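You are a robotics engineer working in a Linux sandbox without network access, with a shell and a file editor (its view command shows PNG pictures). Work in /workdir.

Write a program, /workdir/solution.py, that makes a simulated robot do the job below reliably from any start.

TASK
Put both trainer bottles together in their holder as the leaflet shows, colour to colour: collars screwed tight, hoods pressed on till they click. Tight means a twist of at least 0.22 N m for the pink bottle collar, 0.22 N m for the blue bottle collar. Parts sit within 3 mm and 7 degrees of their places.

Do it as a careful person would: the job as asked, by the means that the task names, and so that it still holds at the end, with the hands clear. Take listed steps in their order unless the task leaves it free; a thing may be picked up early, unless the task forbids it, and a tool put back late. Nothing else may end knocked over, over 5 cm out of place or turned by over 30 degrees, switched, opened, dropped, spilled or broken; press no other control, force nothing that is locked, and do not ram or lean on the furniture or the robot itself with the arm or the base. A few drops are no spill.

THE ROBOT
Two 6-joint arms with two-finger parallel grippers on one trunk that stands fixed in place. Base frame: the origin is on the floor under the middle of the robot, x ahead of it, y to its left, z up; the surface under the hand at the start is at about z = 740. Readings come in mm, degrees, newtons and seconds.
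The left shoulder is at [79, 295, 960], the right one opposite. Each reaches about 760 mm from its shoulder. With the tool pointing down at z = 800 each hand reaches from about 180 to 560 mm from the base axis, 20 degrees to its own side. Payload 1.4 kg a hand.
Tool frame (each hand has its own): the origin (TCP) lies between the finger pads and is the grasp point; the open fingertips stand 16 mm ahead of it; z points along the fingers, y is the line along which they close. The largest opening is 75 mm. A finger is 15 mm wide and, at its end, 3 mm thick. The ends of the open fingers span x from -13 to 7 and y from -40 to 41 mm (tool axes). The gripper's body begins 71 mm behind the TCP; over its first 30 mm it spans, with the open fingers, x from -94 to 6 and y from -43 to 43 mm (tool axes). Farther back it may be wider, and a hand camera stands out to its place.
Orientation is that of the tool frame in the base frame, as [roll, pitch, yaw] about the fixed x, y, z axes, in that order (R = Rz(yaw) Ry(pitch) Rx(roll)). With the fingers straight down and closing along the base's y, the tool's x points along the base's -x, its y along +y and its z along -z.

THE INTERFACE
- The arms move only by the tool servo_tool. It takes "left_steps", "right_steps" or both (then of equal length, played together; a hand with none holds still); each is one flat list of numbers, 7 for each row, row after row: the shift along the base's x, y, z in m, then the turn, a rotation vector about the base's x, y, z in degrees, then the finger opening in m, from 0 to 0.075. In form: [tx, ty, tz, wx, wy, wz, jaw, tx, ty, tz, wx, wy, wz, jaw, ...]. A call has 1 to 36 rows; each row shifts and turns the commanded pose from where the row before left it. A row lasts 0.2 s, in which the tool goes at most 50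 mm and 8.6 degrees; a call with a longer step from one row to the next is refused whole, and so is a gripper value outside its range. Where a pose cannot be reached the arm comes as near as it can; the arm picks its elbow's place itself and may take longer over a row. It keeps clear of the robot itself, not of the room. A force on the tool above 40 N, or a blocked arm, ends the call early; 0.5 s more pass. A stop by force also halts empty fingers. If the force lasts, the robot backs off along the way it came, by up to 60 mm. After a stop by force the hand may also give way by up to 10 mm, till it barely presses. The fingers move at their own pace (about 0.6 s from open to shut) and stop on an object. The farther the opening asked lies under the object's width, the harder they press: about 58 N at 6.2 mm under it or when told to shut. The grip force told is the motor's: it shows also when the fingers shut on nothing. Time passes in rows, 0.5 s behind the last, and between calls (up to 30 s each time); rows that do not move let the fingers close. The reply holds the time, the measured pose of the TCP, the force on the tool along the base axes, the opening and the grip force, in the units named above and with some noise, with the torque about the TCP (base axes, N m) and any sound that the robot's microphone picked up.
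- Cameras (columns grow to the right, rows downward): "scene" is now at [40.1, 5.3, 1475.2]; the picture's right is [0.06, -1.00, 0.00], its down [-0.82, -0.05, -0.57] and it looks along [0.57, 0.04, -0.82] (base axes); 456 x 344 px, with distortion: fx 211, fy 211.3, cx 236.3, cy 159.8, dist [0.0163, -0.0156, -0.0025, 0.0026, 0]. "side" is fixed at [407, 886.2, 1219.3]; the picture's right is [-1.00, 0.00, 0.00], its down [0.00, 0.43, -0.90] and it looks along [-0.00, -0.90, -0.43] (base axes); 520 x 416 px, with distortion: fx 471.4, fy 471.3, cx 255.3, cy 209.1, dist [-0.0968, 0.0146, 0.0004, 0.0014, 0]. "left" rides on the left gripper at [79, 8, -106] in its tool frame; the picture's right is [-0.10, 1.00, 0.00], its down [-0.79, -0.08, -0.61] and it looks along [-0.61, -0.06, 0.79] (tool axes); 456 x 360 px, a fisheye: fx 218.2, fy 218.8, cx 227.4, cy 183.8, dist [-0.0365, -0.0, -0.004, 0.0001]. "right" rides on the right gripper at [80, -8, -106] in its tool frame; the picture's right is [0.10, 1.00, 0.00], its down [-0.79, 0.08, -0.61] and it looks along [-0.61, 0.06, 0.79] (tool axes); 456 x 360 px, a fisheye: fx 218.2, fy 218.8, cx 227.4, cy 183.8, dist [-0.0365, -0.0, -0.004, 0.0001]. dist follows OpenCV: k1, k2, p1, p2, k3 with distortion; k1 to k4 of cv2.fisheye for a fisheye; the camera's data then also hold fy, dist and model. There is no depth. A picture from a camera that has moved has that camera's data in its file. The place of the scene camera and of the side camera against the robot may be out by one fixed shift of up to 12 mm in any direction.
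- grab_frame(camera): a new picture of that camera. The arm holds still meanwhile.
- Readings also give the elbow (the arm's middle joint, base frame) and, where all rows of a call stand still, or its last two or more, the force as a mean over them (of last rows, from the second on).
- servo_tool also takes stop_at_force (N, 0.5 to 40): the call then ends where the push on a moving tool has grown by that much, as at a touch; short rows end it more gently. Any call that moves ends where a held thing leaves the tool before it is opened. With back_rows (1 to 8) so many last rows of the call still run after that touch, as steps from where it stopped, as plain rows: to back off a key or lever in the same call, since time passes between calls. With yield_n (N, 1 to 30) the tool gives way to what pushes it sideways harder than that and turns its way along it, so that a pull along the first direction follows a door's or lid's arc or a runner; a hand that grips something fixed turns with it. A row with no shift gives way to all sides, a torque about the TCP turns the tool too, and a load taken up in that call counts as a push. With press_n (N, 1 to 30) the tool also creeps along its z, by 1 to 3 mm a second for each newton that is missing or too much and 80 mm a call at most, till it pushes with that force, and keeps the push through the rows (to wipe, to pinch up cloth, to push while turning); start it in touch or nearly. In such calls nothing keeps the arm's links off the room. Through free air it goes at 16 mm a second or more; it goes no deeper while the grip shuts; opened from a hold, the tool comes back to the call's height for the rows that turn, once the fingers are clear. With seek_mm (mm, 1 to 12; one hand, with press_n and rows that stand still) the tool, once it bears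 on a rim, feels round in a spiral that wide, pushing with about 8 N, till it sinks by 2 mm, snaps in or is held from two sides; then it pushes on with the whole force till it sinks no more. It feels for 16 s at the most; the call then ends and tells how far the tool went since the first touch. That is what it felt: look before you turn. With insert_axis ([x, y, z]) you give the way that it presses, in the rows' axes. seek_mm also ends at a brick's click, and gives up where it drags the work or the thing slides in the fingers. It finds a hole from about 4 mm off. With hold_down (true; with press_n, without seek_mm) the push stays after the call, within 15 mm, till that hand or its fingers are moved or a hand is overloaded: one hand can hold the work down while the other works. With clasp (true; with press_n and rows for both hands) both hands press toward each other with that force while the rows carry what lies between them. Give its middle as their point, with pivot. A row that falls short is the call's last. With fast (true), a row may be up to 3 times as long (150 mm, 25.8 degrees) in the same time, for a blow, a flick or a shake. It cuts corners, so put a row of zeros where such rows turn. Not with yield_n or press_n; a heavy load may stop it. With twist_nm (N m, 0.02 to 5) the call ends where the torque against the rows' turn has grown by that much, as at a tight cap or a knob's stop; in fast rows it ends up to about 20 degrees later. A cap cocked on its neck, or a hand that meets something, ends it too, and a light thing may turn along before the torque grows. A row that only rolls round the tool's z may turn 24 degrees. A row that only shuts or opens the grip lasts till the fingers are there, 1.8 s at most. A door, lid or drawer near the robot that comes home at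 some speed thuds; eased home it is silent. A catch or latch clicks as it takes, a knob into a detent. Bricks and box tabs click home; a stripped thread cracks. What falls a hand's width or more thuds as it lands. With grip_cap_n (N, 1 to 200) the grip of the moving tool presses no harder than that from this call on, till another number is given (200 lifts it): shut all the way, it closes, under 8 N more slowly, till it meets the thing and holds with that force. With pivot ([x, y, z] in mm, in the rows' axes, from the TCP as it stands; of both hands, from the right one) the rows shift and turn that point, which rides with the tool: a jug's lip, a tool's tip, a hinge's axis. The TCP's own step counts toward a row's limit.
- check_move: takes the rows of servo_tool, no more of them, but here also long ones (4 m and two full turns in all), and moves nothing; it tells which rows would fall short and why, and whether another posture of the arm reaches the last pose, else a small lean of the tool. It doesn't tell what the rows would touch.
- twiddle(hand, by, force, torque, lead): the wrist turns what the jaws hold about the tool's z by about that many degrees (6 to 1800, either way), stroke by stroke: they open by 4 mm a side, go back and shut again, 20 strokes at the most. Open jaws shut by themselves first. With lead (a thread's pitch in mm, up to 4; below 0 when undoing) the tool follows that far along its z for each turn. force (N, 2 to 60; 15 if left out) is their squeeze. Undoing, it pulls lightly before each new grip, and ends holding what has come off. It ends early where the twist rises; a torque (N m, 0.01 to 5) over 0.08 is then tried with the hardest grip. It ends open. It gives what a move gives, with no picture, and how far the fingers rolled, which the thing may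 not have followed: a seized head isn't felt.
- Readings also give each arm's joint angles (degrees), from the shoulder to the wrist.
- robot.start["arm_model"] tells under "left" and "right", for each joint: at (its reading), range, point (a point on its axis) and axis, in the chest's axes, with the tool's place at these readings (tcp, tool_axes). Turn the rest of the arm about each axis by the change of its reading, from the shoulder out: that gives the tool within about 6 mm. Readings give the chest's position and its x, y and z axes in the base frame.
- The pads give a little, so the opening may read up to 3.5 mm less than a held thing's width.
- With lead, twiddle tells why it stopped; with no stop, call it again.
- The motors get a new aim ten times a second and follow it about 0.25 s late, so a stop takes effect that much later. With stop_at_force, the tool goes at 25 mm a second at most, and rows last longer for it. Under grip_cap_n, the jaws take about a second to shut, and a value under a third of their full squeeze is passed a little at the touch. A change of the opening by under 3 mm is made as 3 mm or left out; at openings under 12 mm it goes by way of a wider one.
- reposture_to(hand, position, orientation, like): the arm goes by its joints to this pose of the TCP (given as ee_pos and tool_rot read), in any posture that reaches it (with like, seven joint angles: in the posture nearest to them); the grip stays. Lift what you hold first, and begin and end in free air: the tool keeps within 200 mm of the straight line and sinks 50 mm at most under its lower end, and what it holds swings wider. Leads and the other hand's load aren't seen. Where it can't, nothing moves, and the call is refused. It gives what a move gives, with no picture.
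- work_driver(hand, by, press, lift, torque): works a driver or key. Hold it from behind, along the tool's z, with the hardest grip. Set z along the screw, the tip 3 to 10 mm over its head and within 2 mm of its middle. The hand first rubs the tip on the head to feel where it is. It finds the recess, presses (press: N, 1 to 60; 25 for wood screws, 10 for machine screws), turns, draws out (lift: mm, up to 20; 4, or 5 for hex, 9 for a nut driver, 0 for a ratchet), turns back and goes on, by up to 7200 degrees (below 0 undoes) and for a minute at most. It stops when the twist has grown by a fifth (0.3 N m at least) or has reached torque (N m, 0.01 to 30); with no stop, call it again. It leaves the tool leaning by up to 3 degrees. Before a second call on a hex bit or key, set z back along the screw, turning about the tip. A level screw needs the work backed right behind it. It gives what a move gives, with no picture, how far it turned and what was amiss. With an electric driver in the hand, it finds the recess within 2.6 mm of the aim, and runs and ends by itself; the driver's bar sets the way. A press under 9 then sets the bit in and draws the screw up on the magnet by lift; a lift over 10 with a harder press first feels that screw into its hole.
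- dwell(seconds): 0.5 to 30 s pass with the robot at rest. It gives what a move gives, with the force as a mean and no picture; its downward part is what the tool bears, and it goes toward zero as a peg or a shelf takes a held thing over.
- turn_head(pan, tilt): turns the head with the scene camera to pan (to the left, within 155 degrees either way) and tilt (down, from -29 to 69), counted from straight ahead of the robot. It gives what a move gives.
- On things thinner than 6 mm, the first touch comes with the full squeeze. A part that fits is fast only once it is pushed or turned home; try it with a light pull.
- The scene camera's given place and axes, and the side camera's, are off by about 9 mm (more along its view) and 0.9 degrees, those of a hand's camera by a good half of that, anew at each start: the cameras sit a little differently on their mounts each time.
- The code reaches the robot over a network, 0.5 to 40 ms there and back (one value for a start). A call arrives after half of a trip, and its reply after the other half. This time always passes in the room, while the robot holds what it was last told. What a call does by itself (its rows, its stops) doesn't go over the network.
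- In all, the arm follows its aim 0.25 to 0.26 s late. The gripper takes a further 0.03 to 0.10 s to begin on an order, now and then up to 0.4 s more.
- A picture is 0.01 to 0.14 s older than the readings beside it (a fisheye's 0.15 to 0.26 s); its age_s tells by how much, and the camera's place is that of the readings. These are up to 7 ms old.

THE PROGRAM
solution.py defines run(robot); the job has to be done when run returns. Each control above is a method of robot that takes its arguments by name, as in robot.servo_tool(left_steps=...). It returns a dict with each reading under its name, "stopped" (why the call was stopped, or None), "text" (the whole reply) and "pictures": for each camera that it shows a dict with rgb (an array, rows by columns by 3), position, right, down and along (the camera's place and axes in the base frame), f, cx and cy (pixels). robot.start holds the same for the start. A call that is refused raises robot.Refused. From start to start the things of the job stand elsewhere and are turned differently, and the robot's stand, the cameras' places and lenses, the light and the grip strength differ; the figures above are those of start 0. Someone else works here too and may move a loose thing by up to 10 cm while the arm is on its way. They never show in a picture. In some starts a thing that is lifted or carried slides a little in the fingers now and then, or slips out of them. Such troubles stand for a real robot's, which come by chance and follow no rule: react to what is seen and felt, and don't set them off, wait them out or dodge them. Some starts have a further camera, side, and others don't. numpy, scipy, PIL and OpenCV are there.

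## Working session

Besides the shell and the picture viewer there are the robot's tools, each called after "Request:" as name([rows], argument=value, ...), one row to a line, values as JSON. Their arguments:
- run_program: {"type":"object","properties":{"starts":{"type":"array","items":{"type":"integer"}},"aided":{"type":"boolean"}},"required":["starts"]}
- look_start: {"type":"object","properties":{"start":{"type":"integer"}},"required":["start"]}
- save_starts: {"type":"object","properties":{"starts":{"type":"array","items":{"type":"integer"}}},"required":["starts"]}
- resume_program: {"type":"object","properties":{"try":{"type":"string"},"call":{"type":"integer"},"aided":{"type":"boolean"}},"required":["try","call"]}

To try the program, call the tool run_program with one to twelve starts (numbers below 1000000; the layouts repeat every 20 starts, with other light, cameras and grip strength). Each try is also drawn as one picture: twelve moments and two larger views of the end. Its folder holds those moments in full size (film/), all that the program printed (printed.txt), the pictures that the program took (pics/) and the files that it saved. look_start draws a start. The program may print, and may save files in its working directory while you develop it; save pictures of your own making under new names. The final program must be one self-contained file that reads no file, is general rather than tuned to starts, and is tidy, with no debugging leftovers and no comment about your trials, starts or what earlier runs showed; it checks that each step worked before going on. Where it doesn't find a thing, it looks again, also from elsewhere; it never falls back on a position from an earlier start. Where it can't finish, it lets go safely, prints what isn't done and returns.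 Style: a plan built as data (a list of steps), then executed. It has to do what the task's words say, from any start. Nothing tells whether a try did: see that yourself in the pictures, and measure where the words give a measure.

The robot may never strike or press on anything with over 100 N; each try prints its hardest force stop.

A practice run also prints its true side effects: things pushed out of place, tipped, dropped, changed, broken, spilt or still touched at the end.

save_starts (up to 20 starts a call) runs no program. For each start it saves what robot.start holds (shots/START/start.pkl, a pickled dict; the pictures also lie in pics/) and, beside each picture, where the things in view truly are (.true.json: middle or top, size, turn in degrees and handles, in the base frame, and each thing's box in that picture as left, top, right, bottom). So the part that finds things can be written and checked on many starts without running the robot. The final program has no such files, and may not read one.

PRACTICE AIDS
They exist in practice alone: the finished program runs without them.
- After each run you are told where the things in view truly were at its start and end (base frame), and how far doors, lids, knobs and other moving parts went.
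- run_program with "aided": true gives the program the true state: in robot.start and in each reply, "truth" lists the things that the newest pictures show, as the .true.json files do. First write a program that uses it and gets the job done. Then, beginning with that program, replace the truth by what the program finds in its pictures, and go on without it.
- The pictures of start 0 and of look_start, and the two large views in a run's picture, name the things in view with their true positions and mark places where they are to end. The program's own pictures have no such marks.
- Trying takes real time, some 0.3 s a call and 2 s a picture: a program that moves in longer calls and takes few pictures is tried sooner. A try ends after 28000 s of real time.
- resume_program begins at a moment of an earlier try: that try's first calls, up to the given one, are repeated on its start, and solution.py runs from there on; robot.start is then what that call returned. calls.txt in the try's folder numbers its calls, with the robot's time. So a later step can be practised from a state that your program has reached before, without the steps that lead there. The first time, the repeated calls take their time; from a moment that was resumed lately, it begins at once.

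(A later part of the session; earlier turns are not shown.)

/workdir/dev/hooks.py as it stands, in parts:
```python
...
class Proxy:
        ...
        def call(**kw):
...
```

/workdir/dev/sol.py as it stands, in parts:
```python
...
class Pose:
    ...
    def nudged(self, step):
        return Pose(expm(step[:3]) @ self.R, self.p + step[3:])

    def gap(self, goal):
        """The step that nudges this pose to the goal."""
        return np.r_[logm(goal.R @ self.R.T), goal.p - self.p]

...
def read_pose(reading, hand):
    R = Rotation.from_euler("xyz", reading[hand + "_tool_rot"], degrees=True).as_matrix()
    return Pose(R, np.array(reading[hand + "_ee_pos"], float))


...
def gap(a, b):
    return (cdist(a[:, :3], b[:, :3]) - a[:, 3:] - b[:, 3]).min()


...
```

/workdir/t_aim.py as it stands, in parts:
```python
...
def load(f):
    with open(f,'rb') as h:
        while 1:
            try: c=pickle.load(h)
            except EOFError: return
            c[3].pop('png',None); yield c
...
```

```bash
cd /workdir; cat > t_aim3.py <<'EOF'
"""The true command just after a stop, worked back from the next reading in free air."""
import sys,pickle,glob,collections; sys.path.insert(0,'/workdir/dev')
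from sol import *
np.set_printoptions(precision=1, suppress=True, linewidth=200)
kinds=collections.Counter()
for f in sorted(glob.glob('/tmp/calls_023*')):
    st,C=pickle.load(open(f,'rb')); C=[c for c in C if c[1]=='servo_tool']; prev=st
    for i,(n,name,kw,e) in enumerate(C):
        if e['stopped']:
            kinds[e['stopped'].split(':',1)[1][:200]]+=1
            h='left' if 'left hand' in e['stopped'] else 'right'; here=read_pose(e,h); steps=[]; out=None
            for n2,_,kw2,e2 in C[i+1:i+8]:
                if h+'_steps' not in kw2: continue
                if e2['stopped'] or 'out of reach' in e2['text']: break
                steps+=list(np.reshape(kw2[h+'_steps'],(-1,7)))
                if sum(s[2] for s in steps)>.012:
                    p=read_pose(e2,h)
                    for r in steps[::-1]: p=p.nudged(-np.r_[np.radians(r[3:6]),r[:3]*1000])
                    out=here.gap(p); break
            if 'held thing' in e['stopped']: continue
            print(f[-7:-4],n,h[0],e['stopped'].split(':',1)[1][5:12],'tilt %.0f'%(180-here.lean),'F',np.array(e[h+'_contact_force']),'true lag',*(() if out is None else (out[3:],np.degrees(out[:3]))))
for k,v in kinds.items(): print(v,k)
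EOF
python3 t_aim3.py | cut -c1-250
```

```text
100 228 l force o tilt 18 F [-1.4  1.  -0.9] true lag [-1.1  0.4 -0.5] [0.2 0.1 0.1]
100 261 r force o tilt 29 F [ 1.   0.7 -0.9] true lag
100 262 r force o tilt 29 F [ 1.1  2.  -0.6] true lag [-1.  -1.  -0.1] [ 0.  -0.   0.1]
100 297 l force o tilt 10 F [ 4.1 -1.4  3.6] true lag
100 298 l force o tilt 10 F [ 2.5 -0.6  2.7] true lag
100 522 r force o tilt 39 F [ 0.5 -0.4  0.8] true lag
100 523 r force o tilt 39 F [-5.2 -1.4 -0.4] true lag [ 1.5 -0.8 -0.4] [ 0.4 -0.3  0.1]
101 132 r force o tilt 31 F [ 0.1 -0.5  0.6] true lag [ 0.3 -1.3 -3.2] [-0.2  0.1 -0.1]
101 231 l force o tilt 8 F [-1.9  2.  -0.9] true lag
101 232 l force o tilt 8 F [-1.7  0.9 -1. ] true lag [-0.4 -0.5 -1.3] [ 0.1  0.1 -0.1]
101 262 r force o tilt 34 F [-1.5 -1.5 -0.1] true lag
101 263 r force o tilt 34 F [-4.2 -1.4 -1.1] true lag [-3.4 -0.6 -2.3] [-0.1  0.4  0.1]
101 303 l force o tilt 8 F [0.2 0.3 0.8] true lag
101 304 l force o tilt 8 F [0.2 0.3 1.2] true lag
101 519 l force o tilt 29 F [ 1.  -1.8 -0.3] true lag
101 520 l force o tilt 29 F [ 1.1 -1.9  1.5] true lag
101 521 l force o tilt 29 F [ 2.2 -1.3  1.5] true lag [-0.  -0.9 -3.5] [-0.3  0.1 -0.2]
102 40 l force o tilt 40 F [-4.   3.6 -0.5] true lag [ 1.8 -0.2 -1.4] [0.1 0.1 0. ]
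102 106 l force o tilt 40 F [-0.1 -0.4 -0.8] true lag
102 107 l force o tilt 40 F [ 0.8 -0.1 -0.1] true lag [-0.8  0.5 -3.1] [ 0.1  0.1 -0.1]
102 168 l force o tilt 49 F [ 2.  -1.1  0.3] true lag [-0.5  0.  -2.1] [ 0.   0.1 -0.1]
102 261 r force o tilt 42 F [4.1 2.6 0.1] true lag [ 0.  -1.4  1.3] [-0.   0.2  0.2]
102 294 r force o tilt 44 F [-3.7 -1.4 -0.8] true lag
102 295 r force o tilt 44 F [-0.3 -1.5  2.1] true lag [ 0.4 -0.4 -2.6] [-0.2 -0.3  0.2]
102 542 l force o tilt 38 F [-3.4  3.1 -0.4] true lag
102 543 l force o tilt 38 F [0.3 0.1 1.7] true lag
102 823 r force o tilt 44 F [-1.5  0.3  0.5] true lag
102 873 r force o tilt 45 F [-0.6 -0.6  2.8] true lag
102 874 r force o tilt 45 F [-1.8 -1.2  1.4] true lag
102 1020 r force o tilt 46 F [-2.2 -1.6  2.9] true lag
103 253 r force o tilt 36 F [ 0.9 -0.3  1.7] true lag [-0.9  0.8 -3.1] [-0.   0.3  0.2]
103 286 l force o tilt 4 F [ 3.4 -1.9  4.8] true lag
103 287 l force o tilt 4 F [-0.5  0.5  2.3] true lag
103 514 r force o tilt 34 F [-1.8 -1.2  1.7] true lag
103 515 r force o tilt 34 F [-2.8 -2.  -1.1] true lag [1.6 0.7 1.6] [-0.7  0.7 -0.3]
104 249 r force o tilt 23 F [2.9 3.  0.5] true lag [ 0.6 -0.8 -3.4] [-0.1  0.1 -0.2]
104 282 l force o tilt 10 F [-0.3 -0.1  2.2] true lag
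104 283 l force o tilt 10 F [-0.6  0.1  1.7] true lag
104 483 r force o tilt 12 F [2.2 2.6 3.2] true lag
104 484 r force o tilt 12 F [-0.4 -0.3  1. ] true lag [-0.3  1.3 -2.7] [-0.3  0.  -0. ]
104 691 l force o tilt 10 F [0.2 0.4 2.9] true lag
105 295 r force o tilt 20 F [-2.1 -2.  -0.9] true lag
105 296 r force o tilt 20 F [-2.3 -1.1 -0.1] true lag
105 298 r force o tilt 20 F [0.7 0.2 2.8] true lag
105 299 r force o tilt 20 F [-1.7 -0.1  0.9] true lag
105 494 r force o tilt 29 F [-2.7 -1.  -0.4] true lag
105 495 r force o tilt 29 F [-1.3 -0.1 -0.2] true lag
106 234 l force o tilt 28 F [0.3 0.  2. ] true lag [-0.9  1.  -3.3] [0.2 0.6 0. ]
106 264 r force o tilt 19 F [ 0.4 -0.7 -0.5] true lag [-0.8  0.1 -2.7] [-0.1  0.1  0.1]
106 296 l force o tilt 28 F [-1.4  0.2  3.7] true lag
106 297 l force o tilt 28 F [-3.1  2.1 -0.6] true lag
106 298 l force o tilt 28 F [-3.3  1.7 -0.1] true lag [-2.6  1.5 -1.8] [ 0.2  1.  -0. ]
106 311 l force o tilt 36 F [-0.3  0.4 -0.5] true lag
106 312 l force o tilt 36 F [-0.9  1.   1.4] true lag
106 325 l force o tilt 44 F [-0.2 -0.1 -0.5] true lag
106 326 l force o tilt 44 F [ 2.  -1.4  1. ] true lag
106 339 l force o tilt 44 F [ 2.  -0.6  2.7] true lag
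106 340 l force o tilt 44 F [-3.   2.3 -0.5] true lag
106 356 l force o tilt 66 F [-1.   0.4  1.3] true lag
106 371 l force o tilt 79 F [ 1.  -0.7 -1.3] true lag [-0.8 -0.2 -0.6] [-0.4  0.8  0.3]
106 491 l force o tilt 82 F [ 0.5 -0.4  1.6] true lag
106 492 l force o tilt 81 F [ 3.4  4.  19.6] true lag
106 493 l force o tilt 82 F [ 1.7  3.6 15.2] true lag [-1.4 -1.  -1. ] [-0.4  0.2  0. ]
107 227 l force o tilt 8 F [ 0.  -1.1 -0.4] true lag [ 0.2 -0.4  0.1] [-0.3 -0.2 -0.1]
107 257 r force o tilt 11 F [-1.4 -1.1 -1.2] true lag [-0.8 -0.4  1. ] [ 0.2  0.  -0.1]
107 291 l force o tilt 9 F [-1.9  2.   0. ] true lag
107 492 r force o tilt 11 F [ 0.4 -0.4  2.4] true lag
107 493 r force o tilt 11 F [-2.5 -2.7 -0.7] true lag
107 675 l force o tilt 19 F [ 0.  -0.5  2. ] true lag
107 713 r force o tilt 12 F [0.3 0.  2.5] true lag [ 0.8  0.9 -2.4] [0.1 0.2 0.2]
108 102 l force o tilt 35 F [-3.4  2.4 -0.6] true lag
108 103 l force o tilt 35 F [-0.6  1.  -0.9] true lag [ 0.5 -0.6 -1.3] [-0.3 -0.1 -0. ]
108 278 r force o tilt 7 F [3.1 2.3 0.9] true lag [-0.6  0.   1.5] [ 0.3 -0.3 -0.1]
108 311 r force o tilt 34 F [-1.4 -0.9  1.3] true lag
108 313 r force o tilt 34 F [-1.5 -0.1  0.7] true lag
108 560 r force o tilt 11 F [0.1 0.3 2. ] true lag
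108 561 r force o tilt 11 F [-1.5 -1.   0.6] true lag
109 129 r force o tilt 61 F [-2.9 -2.2 -0.4] true lag [0.4 0.1 0.4] [ 0.2 -0.4  0.2]
109 316 l force o tilt 36 F [-1.3  0.8  3.5] true lag [-1.5  0.8 -3.6] [0.4 0.6 0. ]
109 348 l force o tilt 45 F [ 1.6 -0.6  3.6] true lag
109 373 l force o tilt 46 F [-0.5 -0.1  1.1] true lag
109 387 l force o tilt 48 F [-0.9  0.2 -0.5] true lag
109 485 l force o tilt 18 F [-1.8  1.3 -1.2] true lag
109 487 l force o tilt 18 F [-1.8  1.7 -1.4] true lag
109 488 l force o tilt 18 F [-2.   0.6 -0.3] true lag
109 489 l force o tilt 18 F [-2.1  1.5 -1.1] true lag
109 689 l force o tilt 27 F [-3.9  0.6 -0.8] true lag
109 690 l force o tilt 28 F [-0.5  0.1  0.4] true lag
109 894 l force o tilt 17 F [-0.7 -0.1 -0.5] true lag
110 238 l force o tilt 16 F [-0.8  0.7 -1.4] true lag [ 0.5 -0.8 -1. ] [ 0.2 -0.1 -0.1]
110 270 r force o tilt 10 F [-1.2 -1.5 -0.1] true lag
110 271 r force o tilt 10 F [2.3 1.6 0.4] true lag [ 0.2 -0.6 -0.2] [0.2 0.1 0.2]
110 304 l force o tilt 6 F [-2.6  1.9 -0.8] true lag
110 305 l force o tilt 6 F [-1.5  0.8  1.8] true lag
110 499 r force o tilt 11 F [0.7 0.8 0.4] true lag
110 501 r force o tilt 12 F [-1.5 -1.2 -0.8] true lag
110 502 r force o tilt 11 F [-3.7 -1.7  0.6] true lag
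110 503 r force o tilt 11 F [-1.6 -1.4 -0.2] true lag
110 749 r force o tilt 12 F [0.3 0.4 1. ] true lag
110 751 r force o tilt 12 F [-1.6 -0.7  0.7] true lag
114 257 r force o tilt 22 F [-2.4 -2.6 -0.5] true lag
114 258 r force o tilt 21 F [-1.1 -1.1 -1.1] true lag [-0.1  1.3  1.6] [ 0.3 -0.3  0.1]
114 321 l force o tilt 11 F [-0.9  1.8  0.7] true lag
114 322 l force o tilt 11 F [0.1 0.3 1.3] true lag
114 510 l force o tilt 31 F [-0.3 -1.   3.3] true lag
114 511 l force o tilt 31 F [-1.9  1.   1.5] true lag
105  the force on the tool changed by as much as was asked; the commanded pose now lies on the row's line, as far along as the tool got
13  the held thing left the tool; the commanded pose is now the measured one
1  the force on the tool passed its limit at 42 N (the readings are from after the stop); the commanded pose is now the measured one
```

```bash
cd /workdir; awk '/===== fit pink hood/,0' runs/023_start102/out.txt | cut -c1-230 | grep -v "^      " | head -120; grep -h "twist\|torque" runs/02[0-2]_*/out.txt | grep STOP | cut -d: -f2- | sort | uniq -c
```

```text
===== fit pink hood call 754 t=1035.3 cpu=137
  look 757 l pwe8 pbo10 pri8 pte9 pco10 pho8 bwe10 bbo9 bri7 bte9 bco10 
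  look 759 l pho8 bwe10 bbo9 bri7 bte9 bco10 
  look 761 l pwe9 pho7 bwe9 bbo9 bri6 bte9 bco10 
   fingers left 0 15 n763 z 766.8 lag [-0.8 -3.7  2.1] [-0.1  0.2 -0.1] F [-0.6, 0.3, -0.5] T [0.0, -0.02, -0.03] w 52.0 g 15.1
  look 765 l pwe9 pri8 pho10 bwe10 bbo9 bri7 bte9 bco9  | held hood 0.99 in [13.7  0.  18.2] lean 1.8 off [-124.1  378.7  -66.1]
  look 767 r pwe9 pbo8 pri9 pte8 pco9 bwe9 bbo9 bri9 bte3 bco9  | held hood -1.00 in [13.7  0.  18.2] lean 1.7 off [-122.5  377.4  -65.8]
  look 769 l pwe8 pbo9 pri8 pte9 pco9 pho10 bte10 bco8 bho10  | held hood 0.99 in [13.9 -0.1 17.6] lean 0.1 off [-0.6  4.9 58.4]
  look 770 l pwe8 pbo9 pri8 pte8 pco8 pho10 bte8 bco8 bho10  | held hood 0.99 in [14.1 -0.1 17.5] lean 0.1 off [-1.1  5.3 57.9]
  look 772 l pwe8 pbo9 pri7 pte6 pco9 pho10 bri10 bte9 bco9 bho9  | held hood 0.99 in [14.1 -0.1 17.4] lean 0.0 off [ 0.   1.6 44.3]
  look 773 r pwe10 pbo9 pri10 pte9 pco9 pho9 bwe9 bbo10 bri8 bte3 bco10  | held hood 0.93 in [13.6 -0.1 17.9] lean 0.4 off [ 0.6  1.  44.4]
  look 775 l pwe9 pbo9 pri7 pco9 pho10 bri10 bte10 bco8 bho9  | held hood 0.99 in [13.7 -0.1 17.9] lean 0.2 off [ 0.6  0.5 19.2]
  look 776 r pwe9 pbo8 pri10 pco9 pho9 bwe9 bbo10 bri9 bte3 bco10  | held hood 0.94 in [13.5 -0.1 18. ] lean 0.4 off [ 0.8  0.2 19.1]
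  look 778 l pwe9 pbo9 pri7 pco9 pho10 bri10 bte9 bco7 bho9  | held hood 0.98 in [13.6 -0.1 18. ] lean 0.2 off [-0.5  0.4 11.1]
  look 779 r pwe10 pbo9 pri10 pco9 pho9 bwe9 bbo10 bri8 bte3 bco9  | held hood 0.94 in [13.5 -0.2 18.1] lean 0.1 off [-0.4  0.3 11. ]
   sunk to 884.7 n782 z 886.0 lag [-2.4 -1.7 -2.6] [0.9 1.  0. ] F [0.5, -0.2, 3.2] T [0.05, 0.11, 0.0] w 52.0 g 15.3
  look 783 l pwe8 pbo9 pri7 pco9 pho10 bbo5 bri10 bte9 bco7 bho9  | held hood 0.98 in [14.  -0.  17.5] lean 0.3 off [0.6 0.3 1.5]
  look 784 r pwe10 pbo9 pri10 pco7 pho9 bwe9 bbo10 bri9 bco9  | held hood 0.93 in [13.6 -0.1 18.2] lean 0.9 off [ 0.9 -0.1  1.3]
   fingers left 0 36 n785 z 886.3 lag [-2.9 -1.6 -2.8] [ 1.   1.2 -0. ] F [1.0, -0.9, 4.7] T [0.11, 0.18, -0.01] w 51.8 g 30.9
   HEARD 789 snap
   fingers left 68.5 None n792 z 886.0 lag [-0.2 -0.1 -2. ] [0.9 0.6 0.2] F [0.4, -0.9, -0.8] T [0.0, 0.01, 0.05] w 68.8 g 0.1
  look 794 l pwe7 pbo9 pri8 pco7 pho8 bte9 bco9 bho9 
  look 795 r pwe10 pbo9 pri10 pco7 pho8 bwe9 bbo10 bri8 bte3 bco9 
#### state fit_pink_hood call 795 t=1080.9
===== fit blue hood call 795 t=1080.9 cpu=143
  look 797 r pwe9 pbo9 pri9 pco9 pho9 bwe10 bbo9 bri10 bco10 bho9 
  look 799 r pwe10 pbo10 pri9 pco9 pho10 bho9 
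  look 801 r pwe10 pbo10 pri9 bho8 
   fingers right 0 15 n802 z 768.1 lag [ 5.2 -1.1 -1.4] [-1.2 -1.5  1.3] F [0.4, 0.6, -0.6] T [0.0, -0.02, -0.01] w 52.4 g 13.0
  look 804 r pwe10 pbo10 pri9 pco10 pho10 bwe10 bho10  | held hood 0.99 in [10.4 -0.1 22.1] lean 2.5 off [ -92.8 -358.5  -65.1]
  look 806 l pwe10 pbo9 pri9 pco8 pho10 bwe10 bbo8 bri8 bte10 bco9  | held hood -1.00 in [10.4 -0.1 22.1] lean 2.5 off [ -92.7 -358.9  -64.9]
  look 808 r pbo8 pri9 pho8 bwe8 bbo9 bri10 bte9 bco8 bho10  | held hood 0.98 in [10.5 -0.  21.8] lean 2.0 off [-6.3 -1.2 58.4]
  look 809 r pbo8 pri10 pho8 bwe8 bbo9 bri10 bte9 bco8 bho10  | held hood 0.99 in [10.5 -0.  21.8] lean 2.1 off [-6.3 -1.2 58.3]
  look 811 r pbo9 pri10 pho8 bwe8 bbo10 bri10 bte10 bco8 bho10  | held hood 0.98 in [10.6 -0.  21.8] lean 0.7 off [-3.   1.3 43. ]
  look 812 l pwe9 pbo8 pri9 pco8 pho10 bwe10 bbo8 bri8 bte10 bco8 bho9  | held hood 0.94 in [10.1  0.1 22.3] lean 0.4 off [-2.3  1.9 42.9]
  look 814 r pwe9 pbo8 pri10 pho9 bwe9 bbo9 bri9 bco10 bho10  | held hood 0.97 in [10.1  0.  22.3] lean 0.3 off [-2.1  0.7 21.7]
  look 815 l pwe9 pbo8 pri9 pho10 bwe10 bbo8 bri8 bco7 bho9  | held hood 0.94 in [10.   0.1 22.4] lean 0.5 off [-1.8  0.8 21.6]
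  look 817 r pwe9 pbo8 pri10 pho9 bwe9 bbo9 bri9 bco9 bho10  | held hood 0.98 in [10.   0.1 22.4] lean 0.3 off [-1.7  0.5 13. ]
  look 818 l pwe9 pbo8 pri9 pho10 bwe10 bbo8 bri8 bco9 bho8  | held hood 0.80 in [ 9.9  0.1 22.5] lean 0.3 off [-1.6  0.6 12.9]
  look 820 r pwe9 pbo8 pri10 pho9 bwe9 bbo9 bri10 bco10 bho10  | held hood 0.96 in [10.   0.1 22.5] lean 0.2 off [-0.8  0.9 11.6]
  look 821 l pwe9 pbo8 pri9 pho10 bwe10 bbo8 bri9 bco9 bho9  | held hood 0.87 in [ 9.9  0.1 22.5] lean 0.2 off [-0.6  1.  11.5]
   STOP 823 stopped in row 3 (right hand): the force on the tool changed by as much as was asked; the commanded pose now lies on the row's line, as far along as the tool got
   TEXT 823 ["stopped in row 3 (right hand): the force on the tool changed by as much as was asked; the commanded pose now lies on the row's line, as far along as the tool got"]
   sunk to 886.3 n824 z 887.8 lag [ 3.2 -1.9 -2.7] [-0.  -1.2  1.1] F [2.1, 3.1, 1.6] T [-0.07, 0.1, 0.01] w 52.4 g 12.4
  look 825 l pwe9 pbo8 pri9 bwe10 bbo8 bri9 bco10 bho9  | held hood 0.94 in [ 9.6  0.1 23.2] lean 1.6 off [0.4 1.2 1. ]
  look 826 r pwe9 pbo9 pri10 pho8 bwe9 bbo9 bri10 bco9 bho10  | held hood 0.96 in [ 9.8  0.2 23. ] lean 1.4 off [0.6 0.9 1.2]
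   fingers right 0 36 n827 z 887.9 lag [ 2.6 -1.4 -2.8] [-0.1 -1.3  1.2] F [0.9, 0.2, 1.8] T [-0.06, 0.08, 0.0] w 52.2 g 34.9
  FAIL fit blue hood the blue hood has not clicked 
#### state fail_fit_blue_hood_834 call 834 t=1121.4
  RECOVER 834
===== fit blue hood call 854 t=1142.6 cpu=152
  look 856 l pwe10 pbo9 pri9 pco9 pho10 bwe10 bbo8 bri9 bte10 bco9  | held hood -1.00 in [10.1  0.1 22.6] lean 26.4 off [ -99.5 -196.6  172.7]
  look 858 r pbo9 pri10 pco10 pho9 bwe8 bbo9 bri10 bte9 bco8 bho10  | held hood 0.99 in [10.4  0.2 22. ] lean 2.7 off [-6.  -2.4 60.6]
  look 859 r pbo8 pri10 pco10 pho9 bwe8 bbo9 bri10 bte9 bco8 bho10  | held hood 0.99 in [10.5  0.1 21.9] lean 2.8 off [-6.1 -2.5 60.7]
  look 861 r pbo8 pri9 pco10 pho9 bwe8 bbo9 bri10 bte10 bco9 bho10  | held hood 0.99 in [10.6  0.1 21.8] lean 0.7 off [-1.7  1.6 39.8]
  look 862 l pwe9 pbo8 pri9 pco9 pho10 bwe10 bbo8 bri9 bte10 bco7 bho10  | held hood 0.97 in [10.1  0.2 22.3] lean 0.7 off [-1.   2.1 39.7]
  look 864 r pbo9 pri10 pco10 pho9 bwe8 bbo9 bri10 bte10 bco9 bho10  | held hood 0.96 in [10.2  0.1 22.2] lean 0.1 off [-0.4  0.8 43.6]
  look 865 l pwe9 pbo8 pri9 pco10 pho10 bwe10 bbo8 bri9 bte10 bco7 bho10  | held hood 0.95 in [10.   0.2 22.4] lean 0.4 off [-0.2  0.9 43.6]
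  look 867 r pbo8 pri10 pco8 pho9 bwe9 bbo9 bri10 bco10 bho10  | held hood 0.97 in [10.1  0.1 22.3] lean 0.2 off [-1.2 -0.1 23.7]
  look 868 l pwe9 pbo9 pri9 pho10 bwe10 bbo8 bri9 bco8 bho9  | held hood 0.94 in [10.1  0.2 22.4] lean 0.1 off [-1.1 -0.1 23.7]
  look 870 r pwe10 pbo9 pri10 pco8 pho9 bwe9 bbo9 bri10 bco9 bho10  | held hood 0.99 in [10.1  0.1 22.4] lean 0.3 off [-0.8 -0.1 11.4]
  look 871 l pwe9 pbo9 pri9 pho10 bwe10 bbo8 bri9 bco9 bho8  | held hood 0.84 in [10.1  0.2 22.4] lean 0.3 off [-0.7 -0.1 11.2]
   STOP 873 stopped in row 4 (right hand): the force on the tool changed by as much as was asked; the commanded pose now lies on the row's line, as far along as the tool got
   TEXT 873 ["stopped in row 4 (right hand): the force on the tool changed by as much as was asked; the commanded pose now lies on the row's line, as far along as the tool got"]
   STOP 874 stopped in row 3 (right hand): the force on the tool changed by as much as was asked; the commanded pose now lies on the row's line, as far along as the tool got
   TEXT 874 ["stopped in row 3 (right hand): the force on the tool changed by as much as was asked; the commanded pose now lies on the row's line, as far along as the tool got"]
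   sunk to 886.5 n874 z 889.5 lag [ 0.9 -1.5 -1.2] [-0.1 -0.5  1.1] F [-1.8, -1.2, 1.4] T [0.02, 0.02, 0.0] w 52.2 g 34.5
  look 875 l pwe9 pbo8 pri9 bwe10 bbo8 bri9 bco10 bho9  | held hood 0.87 in [10.   0.3 23.8] lean 2.5 off [1.2 0.9 1.8]
  look 876 r pwe10 pbo9 pri10 pco8 pho8 bwe9 bbo9 bri9 bco9 bho8  | held hood 0.82 in [ 9.7  0.3 23.4] lean 2.3 off [1.  0.6 1.8]
   fingers right 0 36 n877 z 889.0 lag [ 0.8 -1.6 -1.3] [-0.1 -0.5  1.1] F [-2.0, -0.5, 0.7] T [-0.04, -0.01, 0.0] w 52.2 g 34.4
  FAIL fit blue hood the blue hood has not clicked 
#### state fail_fit_blue_hood_884 call 884 t=1175.2
  RECOVER 884
===== fit blue hood call 904 t=1194.5 cpu=160
  look 906 l pwe10 pbo9 pri9 pco9 pho10 bwe10 bbo8 bri9 bte8 bco9  | held hood -1.00 in [ 9.7 -0.1 23.1] lean 10.6 off [ -26.7 -308.8  175.4]
  look 908 r pri10 pco10 pho9 bwe7 bbo9 bri10 bte9 bco9 bho10  | held hood 0.96 in [10.2 -0.  22.2] lean 2.3 off [-5.8 -0.4 61. ]
  look 909 r pri10 pco10 pho8 bwe8 bbo9 bri9 bte9 bco7 bho10  | held hood 0.99 in [10.4 -0.1 22. ] lean 2.7 off [-5.9 -0.5 60.5]
  look 911 r pbo9 pri10 pco10 pho9 bwe8 bbo10 bri10 bte10 bco9 bho10  | held hood 0.97 in [10.5 -0.1 21.9] lean 0.8 off [-1.2 -0.3 40.7]
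  look 912 l pwe9 pbo8 pri9 pco9 pho9 bwe10 bbo8 bri8 bte10 bco8 bho9  | held hood 0.94 in [10.2 -0.  22.2] lean 0.7 off [-0.8  0.  40.6]
  look 914 r pbo8 pri10 pco10 pho9 bwe8 bbo9 bri10 bte10 bco9 bho10  | held hood 0.96 in [10.3 -0.  22.1] lean 0.3 off [-0.3  0.1 43.5]
  look 915 l pwe9 pbo8 pri9 pco9 pho9 bwe10 bbo8 bri9 bte10 bco8 bho9  | held hood 0.92 in [10.1 -0.  22.2] lean 0.6 off [-0.   0.2 43.5]
  look 917 r pbo9 pri9 pco8 pho9 bwe9 bbo9 bri9 bco9 bho10  | held hood 0.96 in [10.2 -0.  22.2] lean 0.2 off [ 0.3  0.  23.5]
  look 918 l pwe9 pbo8 pri9 pho8 bwe10 bbo8 bri8 bco7 bho9  | held hood 0.89 in [10.2 -0.  22.2] lean 0.3 off [ 0.3  0.  23.5]
  look 920 r pwe9 pbo8 pri10 pco8 pho8 bwe9 bbo9 bri9 bco9 bho10  | held hood 0.96 in [10.2 -0.  22.2] lean 0.1 off [ 0.4 -0.5 11.1]
  look 921 l pwe9 pbo8 pri9 pho8 bwe10 bbo8 bri9 bco9 bho8  | held hood 0.83 in [10.2 -0.  22.2] lean 0.1 off [ 0.4 -0.4 11. ]
   sunk to 886.3 n924 z 887.8 lag [ 0.7 -2.1 -4.2] [ 0.  -0.1  1. ] F [1.7, 0.0, 5.8] T [-0.12, 0.15, 0.02] w 52.2 g 34.7
  look 925 l pwe9 pbo8 pri9 bwe10 bbo8 bri9 bco9 bho8  | held hood 0.81 in [10.   0.1 22.4] lean 1.7 off [-0.1  1.1  1.5]
  look 926 r pwe10 pbo9 pri10 pco8 pho9 bwe10 bbo9 bri10 bco9 bho9  | held hood 0.93 in [10.3  0.2 22.5] lean 1.4 off [0.3 0.2 1.6]
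   fingers right 0 36 n927 z 888.2 lag [ 0.7 -2.1 -4.2] [ 0.  -0.1  1. ] F [1.1, -0.1, 4.7] T [-0.13, 0.1, 0.02] w 52.2 g 34.2
  FAIL fit blue hood the blue hood has not clicked 
#### state fail_fit_blue_hood_934 call 934 t=1227.2
  RECOVER 934
===== fit blue hood call 954 t=1247.7 cpu=168
  look 956 l pwe10 pbo9 pri9 pco9 pho10 bwe10 bbo9 bri9 bte8 bco9  | held hood -1.00 in [10.5  0.  22. ] lean 22.2 off [-215.3 -305.7  180.2]
  look 958 r pri10 pco10 pho9 bwe9 bbo10 bri10 bte9 bco9 bho10  | held hood 0.98 in [10.6  0.1 21.6] lean 0.9 off [-2.  -2.3 59.5]
  look 959 r pri10 pco10 pho9 bwe9 bbo9 bri10 bte10 bco8 bho9  | held hood 0.95 in [10.7  0.  21.4] lean 1.0 off [-1.8 -2.1 59.7]
  look 961 r pbo9 pri10 pco10 pho9 bwe7 bbo10 bri9 bte10 bco9 bho10  | held hood 0.99 in [10.8  0.  21.4] lean 0.5 off [-1.6  0.7 44.6]
  look 962 l pwe9 pbo9 pri9 pco9 pho10 bwe10 bbo8 bri9 bte8 bco8 bho10  | held hood 0.95 in [10.4  0.1 21.8] lean 0.2 off [-1.1  1.1 44.5]
  look 964 r pbo9 pri10 pco8 pho9 bwe9 bbo9 bri10 bco10 bho10  | held hood 0.97 in [10.4  0.  21.8] lean 0.0 off [-0.9  1.3 19.6]
  look 965 l pwe9 pbo9 pri9 pho10 bwe9 bbo8 bri8 bco7 bho9  | held hood 0.87 in [10.4  0.1 21.8] lean 0.1 off [-0.9  1.3 19.5]
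  look 967 r pwe10 pbo8 pri10 pco8 pho7 bwe9 bbo9 bri9 bco9 bho10  | held hood 0.96 in [10.4  0.  21.8] lean 0.1 off [-1.   0.8 10.6]
  look 968 l pwe9 pbo9 pri9 pho10 bwe10 bbo9 bri8 bco8 bho8  | held hood 0.84 in [10.4  0.1 21.9] lean 0.2 off [-0.9  0.9 10.5]
   sunk to 886.4 n970 z 887.6 lag [ 1.5 -1.4 -2.7] [-0.1 -0.5  1.1] F [-2.0, -1.7, 1.3] T [-0.05, 0.08, 0.01] w 52.2 g 34.1
  look 971 l pwe9 pbo9 pri9 bwe10 bbo8 bri9 bco10 bho10  | held hood 0.97 in [10.3  0.2 22.8] lean 1.6 off [0.4 0.3 0.5]
  look 972 r pwe10 pbo9 pri10 pco8 pho8 bwe10 bbo9 bri10 bco9 bho9  | held hood 0.88 in [10.5  0.1 22.8] lean 1.5 off [0.4 0.  0.8]
   fingers right 0 36 n973 z 887.9 lag [ 1.4 -1.4 -2.7] [-0.1 -0.5  1.1] F [-2.7, -2.6, 0.5] T [-0.05, 0.04, 0.0] w 52.2 g 34.3
  FAIL fit blue hood the blue hood has not clicked 
#### state fail_fit_blue_hood_980 call 980 t=1279.2
  RECOVER 980
===== fit blue hood call 1000 t=1300.3 cpu=175
  look 1002 l pwe10 pbo9 pri9 pco10 pho10 bwe10 bbo9 bri9 bte8 bco9  | held hood -1.00 in [10.5  0.  22.3] lean 26.7 off [ -95.4 -197.3  173.5]
  look 1004 r pbo8 pri10 pco10 pho9 bwe9 bbo10 bri10 bte10 bco8 bho10  | held hood 0.99 in [10.7  0.1 21.5] lean 1.2 off [-2.2 -0.8 59.9]
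  look 1005 r pri10 pco10 pho9 bwe9 bbo10 bri10 bte10 bco8 bho10  | held hood 1.00 in [10.8  0.  21.4] lean 1.3 off [-2.3 -0.9 60. ]
  look 1007 r pbo9 pri10 pco10 pho9 bwe7 bbo10 bri9 bte9 bco9 bho10  | held hood 0.98 in [10.9  0.  21.3] lean 0.4 off [-2.   0.9 40.3]
  look 1008 l pwe9 pbo9 pri9 pco9 pho10 bwe10 bbo8 bri9 bte10 bco8 bho9  | held hood 0.94 in [10.2  0.1 22. ] lean 0.5 off [-1.1  1.6 40.3]
  look 1010 r pbo9 pri10 pco10 pho9 bwe9 bbo10 bri10 bte10 bco9 bho10  | held hood 0.99 in [10.3  0.1 21.9] lean 0.3 off [ 0.9  2.  46. ]
  look 1011 l pwe9 pbo8 pri9 pco9 pho10 bwe10 bbo9 bri8 bte9 bco8 bho9  | held hood 0.94 in [10.2  0.1 22. ] lean 0.5 off [ 1.1  2.1 45.9]
  look 1013 r pbo9 pri10 pco8 pho9 bwe9 bbo9 bri9 bco9 bho10  | held hood 0.97 in [10.2  0.1 22. ] lean 0.4 off [-1.3 -0.7 21.6]
  look 1014 l pwe9 pbo9 pri9 pho10 bwe10 bbo8 bri8 bco8 bho9  | held hood 0.95 in [10.2  0.1 22. ] lean 0.2 off [-1.2 -0.6 21.6]
  look 1016 r pwe9 pbo9 pri10 pco8 pho8 bwe9 bbo9 bri9 bco10 bho10  | held hood 0.97 in [10.2  0.1 22. ] lean 0.4 off [-0.5  0.3 10.1]
```

```bash
cd /workdir; cat > t_hp.py <<'EOF'
"""Hood presses: force and the tool's true motion, call by call."""
import sys,pickle,glob; sys.path.insert(0,'/workdir/dev')
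from sol import *
np.set_printoptions(precision=1, suppress=True, linewidth=200)
for f in sorted(glob.glob('/tmp/calls_%s*'%sys.argv[1])):
    st,C=pickle.load(open(f,'rb')); C=[c for c in C if c[1]=='servo_tool']
    for i,(n,name,kw,e) in enumerate(C):
        if kw.get('grip_cap_n')==36:
            h='left' if 'left_steps' in kw else 'right'; p0=read_pose(e,h); out=[]
            for n2,_,kw2,e2 in C[i+1:i+17]:
                out.append('%.0f%s'%(e2[h+'_contact_force'][2],'*' if 'snap' in str(e2.get('heard')) else ''))
                if kw2[h+'_steps'][6]>0: break
            print(f[-7:-4],n,h[0],'tilt %.0f'%(180-p0.lean),p0.p.round(),' '.join(out))
EOF
python3 t_hp.py 023
```

```text
100 816 l tilt 21 [467. 133. 887.] 8 10 16 18* 5 1
100 857 r tilt 32 [485.   6. 890.] 5 13 9 14 19* -2 -1 -2
101 799 l tilt 10 [390. 122. 883.] 8 10 16 18 22* 10 1
101 844 r tilt 34 [480.  35. 894.] 7 10 15* 3 0 2
102 785 l tilt 50 [538. -62. 892.] 6 9 11 15* 7 7 -1Traceback (most recent call last):
  File "/workdir/t_hp.py", line 12, in <module>
    if kw2[h+'_steps'][6]>0: break
       ~~~^^^^^^^^^^^^
KeyError: 'right_steps'
```

```bash
cd /workdir; sed -i "s/if kw2\[h+'_steps'\]\[6\]>0: break/if kw2.get(h+'_steps',[1]*7)[6]>0: break/" t_hp.py; python3 t_hp.py 023; cat > /tmp/t1.py <<'EOF'
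import sys,pickle,glob; sys.path.insert(0,'/workdir/dev')
from sol import *
np.set_printoptions(precision=1, suppress=True, linewidth=200)
st,C=pickle.load(open('/tmp/calls_023_start102.pkl','rb'))
for n,name,kw,e in C:
    if name=='servo_tool' and (784<n<793 or 826<n<836 or 926<n<936):
        h='left' if 'left_steps' in kw else 'right'; R=np.reshape(kw[h+'_steps'],(-1,7)).sum(0)
        print(n,h[0],R[:3]*1000,R[3:6],e[h+'_ee_pos'],e[h+'_tool_rot'],e[h+'_contact_force'],e[h+'_wrist_torque'],e[h+'_gripper_width'],e.get('heard'))
EOF
python3 /tmp/t1.py
```

```text
100 816 l tilt 21 [467. 133. 887.] 8 10 16 18* 5 1
100 857 r tilt 32 [485.   6. 890.] 5 13 9 14 19* -2 -1 -2
101 799 l tilt 10 [390. 122. 883.] 8 10 16 18 22* 10 1
101 844 r tilt 34 [480.  35. 894.] 7 10 15* 3 0 2
102 785 l tilt 50 [538. -62. 892.] 6 9 11 15* 7 7 -1
102 827 r tilt 44 [504.  70. 898.] 4 7 11 14 18 4 -1 -2 -1
102 877 r tilt 45 [504.  71. 900.] 4 5 8 14 19 1 -1 -2 -2
102 927 r tilt 45 [503.  72. 899.] 4 8 14 17 22 4 1 -2 -1
102 973 r tilt 45 [503.  70. 899.] 3 8 12 17 20 4 4 -1 -1
102 1023 r tilt 46 [503.  72. 900.] 2 7 12 16 18 3 -1 -1 1 1 1 1 2 2 2 2
103 765 l tilt 14 [352.  81. 890.] 7 13 12 18 20* 5 1
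103 805 r tilt 34 [462.  28. 902.] 5 9 16 17 20* 4 5 -1
104 695 l tilt 10 [234.  40. 887.] 8 11 13 15 21* 8 -1
104 735 r tilt 22 [363.  52. 892.] 6 7 10 14 17* 8 -0
105 705 l tilt 28 [457. -30. 881.] 5 8 12 18 20* 6 5 0
105 749 r tilt 23 [ 515. -154.  888.] 10 9 12* 2 -0
107 679 l tilt 19 [377.  -2. 886.] 4 7 11 12* 1 0
107 717 r tilt 12 [260.  59. 891.] 6 7* 0 -1
108 756 l tilt 45 [509. -50. 878.] 4 7 13* 5 2 2
108 795 r tilt 19 [394. -10. 885.] 8 12 18 19* 4 0
109 899 l tilt 18 [436.  93. 881.] 7 11 14 18* 5 0
109 940 l tilt 46 [540. 168. 874.] 4 8 10 16 20* 1 -0 -1
110 710 l tilt 17 [395. 102. 890.] 10 7 16* 6 0
110 754 r tilt 12 [388. -14. 889.] 5 5 10 14 14 16* -2 1
114 744 l tilt 20 [302. -11. 889.] 12 11 15 21 22* 3 0
114 783 r tilt 32 [428.  33. 894.] 3 5 11 13 16 21* 9 1 0
785 l [0. 0. 0.] [0. 0. 0.] [538.0, -62.1, 891.5] [-178.4, 50.2, 142.4] [1.0, -0.9, 4.7] [0.11, 0.18, -0.01] 51.8 None
786 l [ -8.1   5.8 -10. ] [2.1 3.1 0. ] [537.2, -60.9, 889.8] [-178.2, 49.2, 142.5] [1.0, -0.1, 6.2] [0.05, 0.08, -0.01] 51.8 None
787 l [ -7.7   5.  -10. ] [1.7 2.5 0.1] [536.8, -60.4, 888.2] [-178.0, 48.7, 142.6] [-1.0, 1.0, 9.0] [0.01, 0.05, 0.04] 51.8 None
788 l [ -7.9   5.  -10. ] [1.7 2.3 0.1] [535.0, -61.1, 886.4] [-178.2, 47.9, 142.7] [-0.7, 0.2, 10.6] [-0.07, 0.0, 0.03] 51.8 None
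789 l [ -6.7   5.8 -10. ] [ 1.3  2.  -0.1] [534.5, -60.6, 884.1] [-177.9, 47.7, 142.9] [-3.3, 2.9, 15.2] [-0.04, 0.02, 0.0] 51.8 snap
790 l [ 29.7 -18.4  35.2] [-6.5 -9.   0. ] [538.7, -59.7, 889.2] [-177.6, 49.7, 143.3] [-3.5, 2.6, 6.6] [0.09, 0.2, 0.04] 51.8 None
791 l [4.2 0.9 5.1] [-1.4 -1.5  0.2] [539.6, -58.3, 890.1] [-177.1, 50.6, 143.6] [0.7, -2.1, 6.6] [0.16, 0.22, 0.02] 51.8 None
792 l [0. 0. 0.] [0. 0. 0.] [538.9, -59.6, 891.2] [-177.0, 50.7, 143.6] [0.4, -0.9, -0.8] [0.0, 0.01, 0.05] 68.8 None
827 r [0. 0. 0.] [0. 0. 0.] [504.4, 69.5, 898.5] [179.7, 43.8, -140.0] [0.9, 0.2, 1.8] [-0.06, 0.08, 0.0] 52.2 None
828 r [-7.1 -5.4 -8.8] [-2.3  2.7 -0. ] [503.1, 69.5, 897.0] [179.7, 42.4, -139.9] [-1.8, -1.3, 3.5] [0.08, -0.06, 0.02] 52.2 None
829 r [-6.4 -5.8 -8.8] [-1.7  1.9 -0.1] [502.9, 69.3, 895.7] [179.6, 42.1, -139.9] [-1.1, -1.1, 7.3] [0.2, -0.13, 0.03] 52.2 None
830 r [-7.1 -6.3 -8.8] [-1.8  2.  -0.1] [501.5, 69.4, 893.9] [179.5, 42.2, -140.2] [0.5, -0.2, 11.1] [0.07, -0.03, 0.03] 52.2 None
831 r [-6.9 -7.1 -8.8] [-2.1  2.2  0. ] [501.3, 67.6, 892.3] [179.5, 41.5, -140.3] [0.0, -0.1, 14.2] [0.14, -0.04, 0.01] 52.2 None
832 r [-7.4 -6.3 -8.8] [-1.9  2.   0.1] [500.8, 68.0, 890.4] [179.6, 41.0, -140.2] [-1.6, -0.8, 17.9] [0.13, -0.11, 0.02] 52.2 None
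833 r [28.7 30.8 38.9] [ 8.1 -7.4 -1.3] [503.3, 72.6, 898.1] [178.5, 41.7, -141.8] [3.8, 2.7, 3.7] [0.02, -0.03, -0.03] 52.2 None
834 r [2.5 4.6 7.7] [ 1.1 -0.  -0.9] [501.2, 72.9, 901.2] [177.6, 40.8, -143.3] [-3.4, -1.7, -1.1] [0.02, -0.03, -0.01] 52.2 None
835 r [ 2.1 -3.6 55.1] [ 1.1 -3.8  2.4] [501.8, 69.6, 950.9] [179.3, 43.9, -140.5] [-0.5, 0.3, -2.5] [0.01, -0.02, -0.08] 52.2 None
927 r [0. 0. 0.] [0. 0. 0.] [502.8, 72.4, 899.0] [-179.8, 45.3, -139.1] [1.1, -0.1, 4.7] [-0.13, 0.1, 0.02] 52.2 None
928 r [-7.3 -6.2 -9.3] [-2.6  3.1 -0. ] [502.3, 70.7, 896.9] [179.9, 43.7, -139.3] [-3.6, -2.5, 3.6] [-0.03, 0.04, -0.02] 52.2 None
929 r [-6.6 -4.6 -9.3] [-1.8  1.9 -0. ] [500.9, 71.9, 895.3] [179.9, 43.4, -139.3] [-2.2, -2.9, 8.2] [-0.01, 0.08, 0.02] 52.2 None
930 r [-6.6 -6.5 -9.3] [-1.9  2.1 -0. ] [501.1, 70.6, 893.5] [179.8, 42.9, -139.5] [0.2, -1.4, 13.7] [-0.03, 0.14, 0.02] 52.2 None
931 r [-8.1 -6.6 -9.3] [-2.   2.1  0.1] [499.4, 70.2, 891.3] [179.8, 42.6, -139.4] [-0.5, 0.0, 16.7] [0.03, 0.13, -0.02] 52.2 None
932 r [-7.5 -6.9 -9.3] [-2.   2.1  0. ] [498.2, 69.4, 887.7] [179.9, 41.7, -139.4] [-2.5, -2.1, 22.0] [0.1, 0.02, 0.03] 52.2 None
933 r [30.9 29.7 39.6] [ 8.  -8.5 -1.2] [501.8, 74.1, 896.5] [180.0, 43.2, -140.3] [-4.4, -4.2, 4.5] [-0.03, 0.06, 0.03] 52.2 None
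934 r [3.6 4.7 8.8] [ 0.9 -1.2 -1. ] [501.6, 75.1, 898.3] [-180.0, 43.3, -141.1] [-0.1, -2.0, 1.4] [-0.05, 0.01, 0.06] 52.2 None
935 r [ 0.8 -4.3 58.2] [ 1.3 -1.6  2.8] [501.4, 71.2, 951.8] [179.5, 44.8, -139.3] [0.4, 0.1, -1.7] [0.05, -0.04, -0.03] 52.2 None
```

```bash
cd /workdir; awk '/===== tighten blue/,/===== align blue/' runs/023_start100/out.txt | cut -c1-260 | grep -v "^      \|TEXT" | head -70
```

```text
===== tighten blue collar call 650 t=848.7 cpu=134
  handles 72.4
  look 656 r pte4 pco9 bbo8 bri9 bte9 bco7 
  look 658 r bwe9 bbo9 bri9 bte8 bco9 
  look 660 r bwe9 bbo9 bri9 bte8 bco10 
   fingers right 0 60 n662 z 866.1 lag [-2.6  1.2 -4.8] [ 0.6 -0.3  0.7] F [2.8, 0.8, 1.9] T [-0.08, 0.04, 0.02] w 50.4 g 57.8
   twisted n666 z 865.1 lag [-4.3  2.6 -6.9] [-0.3  0.3  0.3] F [-3.0, -4.0, 1.5] T [-0.02, -0.01, 0.02] w 50.2 g 59.0
   fingers right 68.5 None n668 z 867.5 lag [-1.7  1.5 -2.4] [-0.2 -0.2  0.4] F [1.6, 2.4, -0.2] T [0.03, 0.02, 0.02] w 68.3 g 0.0
  handles 123.6
  look 676 r pwe7 pbo9 pri9 pte4 pco8 bbo9 bri10 bte9 bco7 
  look 678 r pwe7 pbo9 pri9 pte8 pco7 bwe8 bbo9 bri9 bte8 bco7 
  look 680 r pwe8 pbo9 pri8 pte7 pco9 bwe9 bbo9 bri9 bte5 bco8 
   fingers right 0 60 n681 z 865.7 lag [-3.9  2.6 -4.4] [-0.2 -0.7  0.5] F [-2.1, -1.8, -0.2] T [0.01, -0.06, -0.05] w 49.9 g 58.3
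   twisted n683 z 864.7 lag [-6.1  0.1 -8.9] [-0.9  0.6  0. ] F [-1.6, -2.8, 2.4] T [0.0, 0.0, 0.04] w 49.9 g 57.7
   fingers right 68.5 None n685 z 867.9 lag [-3.   1.3 -3.2] [-0.  -0.6  0.3] F [-1.1, -0.2, -0.5] T [-0.04, -0.01, 0.0] w 69.0 g 0.1
  handles 105.4
  look 692 r pbo8 pri9 pco7 bwe7 bbo7 bri8 bte7 bco8 
  look 694 r pbo6 pri9 pco9 bwe6 bbo4 bri9 bte7 bco8 
  look 696 r pbo6 pri10 bwe7 bbo3 bri9 bte5 bco8 
  look 700 l pbo8 pri10 pte7 pco10 bwe9 bbo8 bri9 bte8 bco9 
  look 702 l pwe8 pbo9 pri9 pte7 pco7 bwe10 bbo8 bri9 bte8 bco9 
  look 704 l pwe9 pbo10 pri9 pte8 pco9 bwe8 bbo8 bri9 bte8 bco9 bho10 
   fingers left 0 60 n706 z 864.0 lag [2.7 1.  1.5] [ 0.2 -1.5 -0.6] F [0.5, -0.2, 0.0] T [-0.06, -0.04, 0.03] w 50.7 g 58.1
   fingers right 0 16 n709 z 1004.9 lag [-1.9  0.9 -2.8] [-0.3 -0.2  0.7] F [0.6, -0.6, -0.3] T [0.01, -0.01, 0.02] w 0.5 g 0.1
   fingers right 70 None n710 z 1004.8 lag [-1.9  0.9 -2.7] [-0.3 -0.2  0.7] F [-0.2, 0.1, -0.5] T [0.04, -0.01, -0.01] w 69.4 g 0.0
  FAIL tighten blue collar the fingers did not get the blue bottle 
#### state fail_tighten_blue_collar_710 call 710 t=946.7
  RECOVER 710
   twisted n710 z 848.1 lag [-53.   41.2 -61.1] [12.5 14.8 -2.1] F [2.7, -1.4, 20.0] T [-0.03, -0.04, -0.05] w 50.7 g 58.5
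   fingers left 68.5 None n713 z 861.7 lag [-0.8  1.1 -1.3] [-0.1 -0.8 -0.5] F [-0.4, 1.5, 0.0] T [0.01, -0.02, 0.0] w 68.6 g 0.0
===== tighten blue collar call 734 t=974.1 cpu=154
  handles 105.4
  look 739 r pbo7 pri9 pco10 bwe8 bbo8 bri9 bte8 bco8 
  look 741 r pbo7 pri9 bwe7 bbo4 bri10 bte7 bco8 
  look 743 r pbo7 pri9 bwe7 bbo3 bri9 bte7 bco9 
  look 746 l pbo8 pri10 pte8 pco9 bwe6 bbo9 bri8 bte8 bco9 bho10 
  look 748 l pbo8 pri9 pte8 pco8 bwe8 bbo9 bri9 bte8 bco9 bho10 
  look 750 l pwe9 pbo10 pri9 pte5 pco9 bwe8 bbo9 bri9 bte7 bco8 bho9 
   fingers left 0 60 n752 z 864.5 lag [ 1.9 -0.5  1.5] [ 0.1 -1.3 -0.5] F [-0.3, -0.2, 0.8] T [0.01, -0.01, 0.03] w 50.9 g 57.9
   fingers right 0 16 n755 z 813.2 lag [-4.   2.2 -4.7] [-0.2 -0.5 -0.1] F [-4.1, 0.6, 0.5] T [0.09, -0.02, -0.02] w 53.4 g 10.1
   fingers right 0 21 n766 z 813.5 lag [-3.4  2.3 -4.9] [-0.4 -1.1  0.2] F [-6.2, 0.6, -0.1] T [0.08, -0.19, -0.5] w 51.7 g 17.4
  wring std 27.0 [(753, 69.4, 0.0, 20.1, -0.03, -0.03, None), (754, 69.4, 0.0, 19.8, -0.03, -0.03, None), (755, 53.4, 10.1, 19.5, -0.01, 0.05, None), (756, 52.6, 14.3, 17.9, 0.39, 0.21, None), (757, 52.6, 13.3, 20.2, -0.11, -0.05, None), (758, 52.6, 13.4, 19.5
   fingers right 70 None n768 z 812.4 lag [-2.4  1.6 -4.1] [-0.5 -1.2  0.4] F [3.6, 0.9, -0.6] T [0.0, 0.02, -0.02] w 69.6 g 0.1
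   twisted n768 z 847.0 lag [-63.2  46.3 -68.4] [13.7 17.3 -2.3] F [5.6, -4.4, 19.0] T [-0.09, -0.28, 0.12] w 50.9 g 57.9
   fingers left 68.5 None n771 z 862.7 lag [ 0.2  1.  -1.6] [-0.  -0.5 -0.4] F [-0.6, 0.0, 0.1] T [-0.02, -0.03, -0.01] w 69.0 g 0.0
#### state tighten_blue_collar call 773 t=1036.0
===== align blue ring call 773 t=1036.0 cpu=162
```

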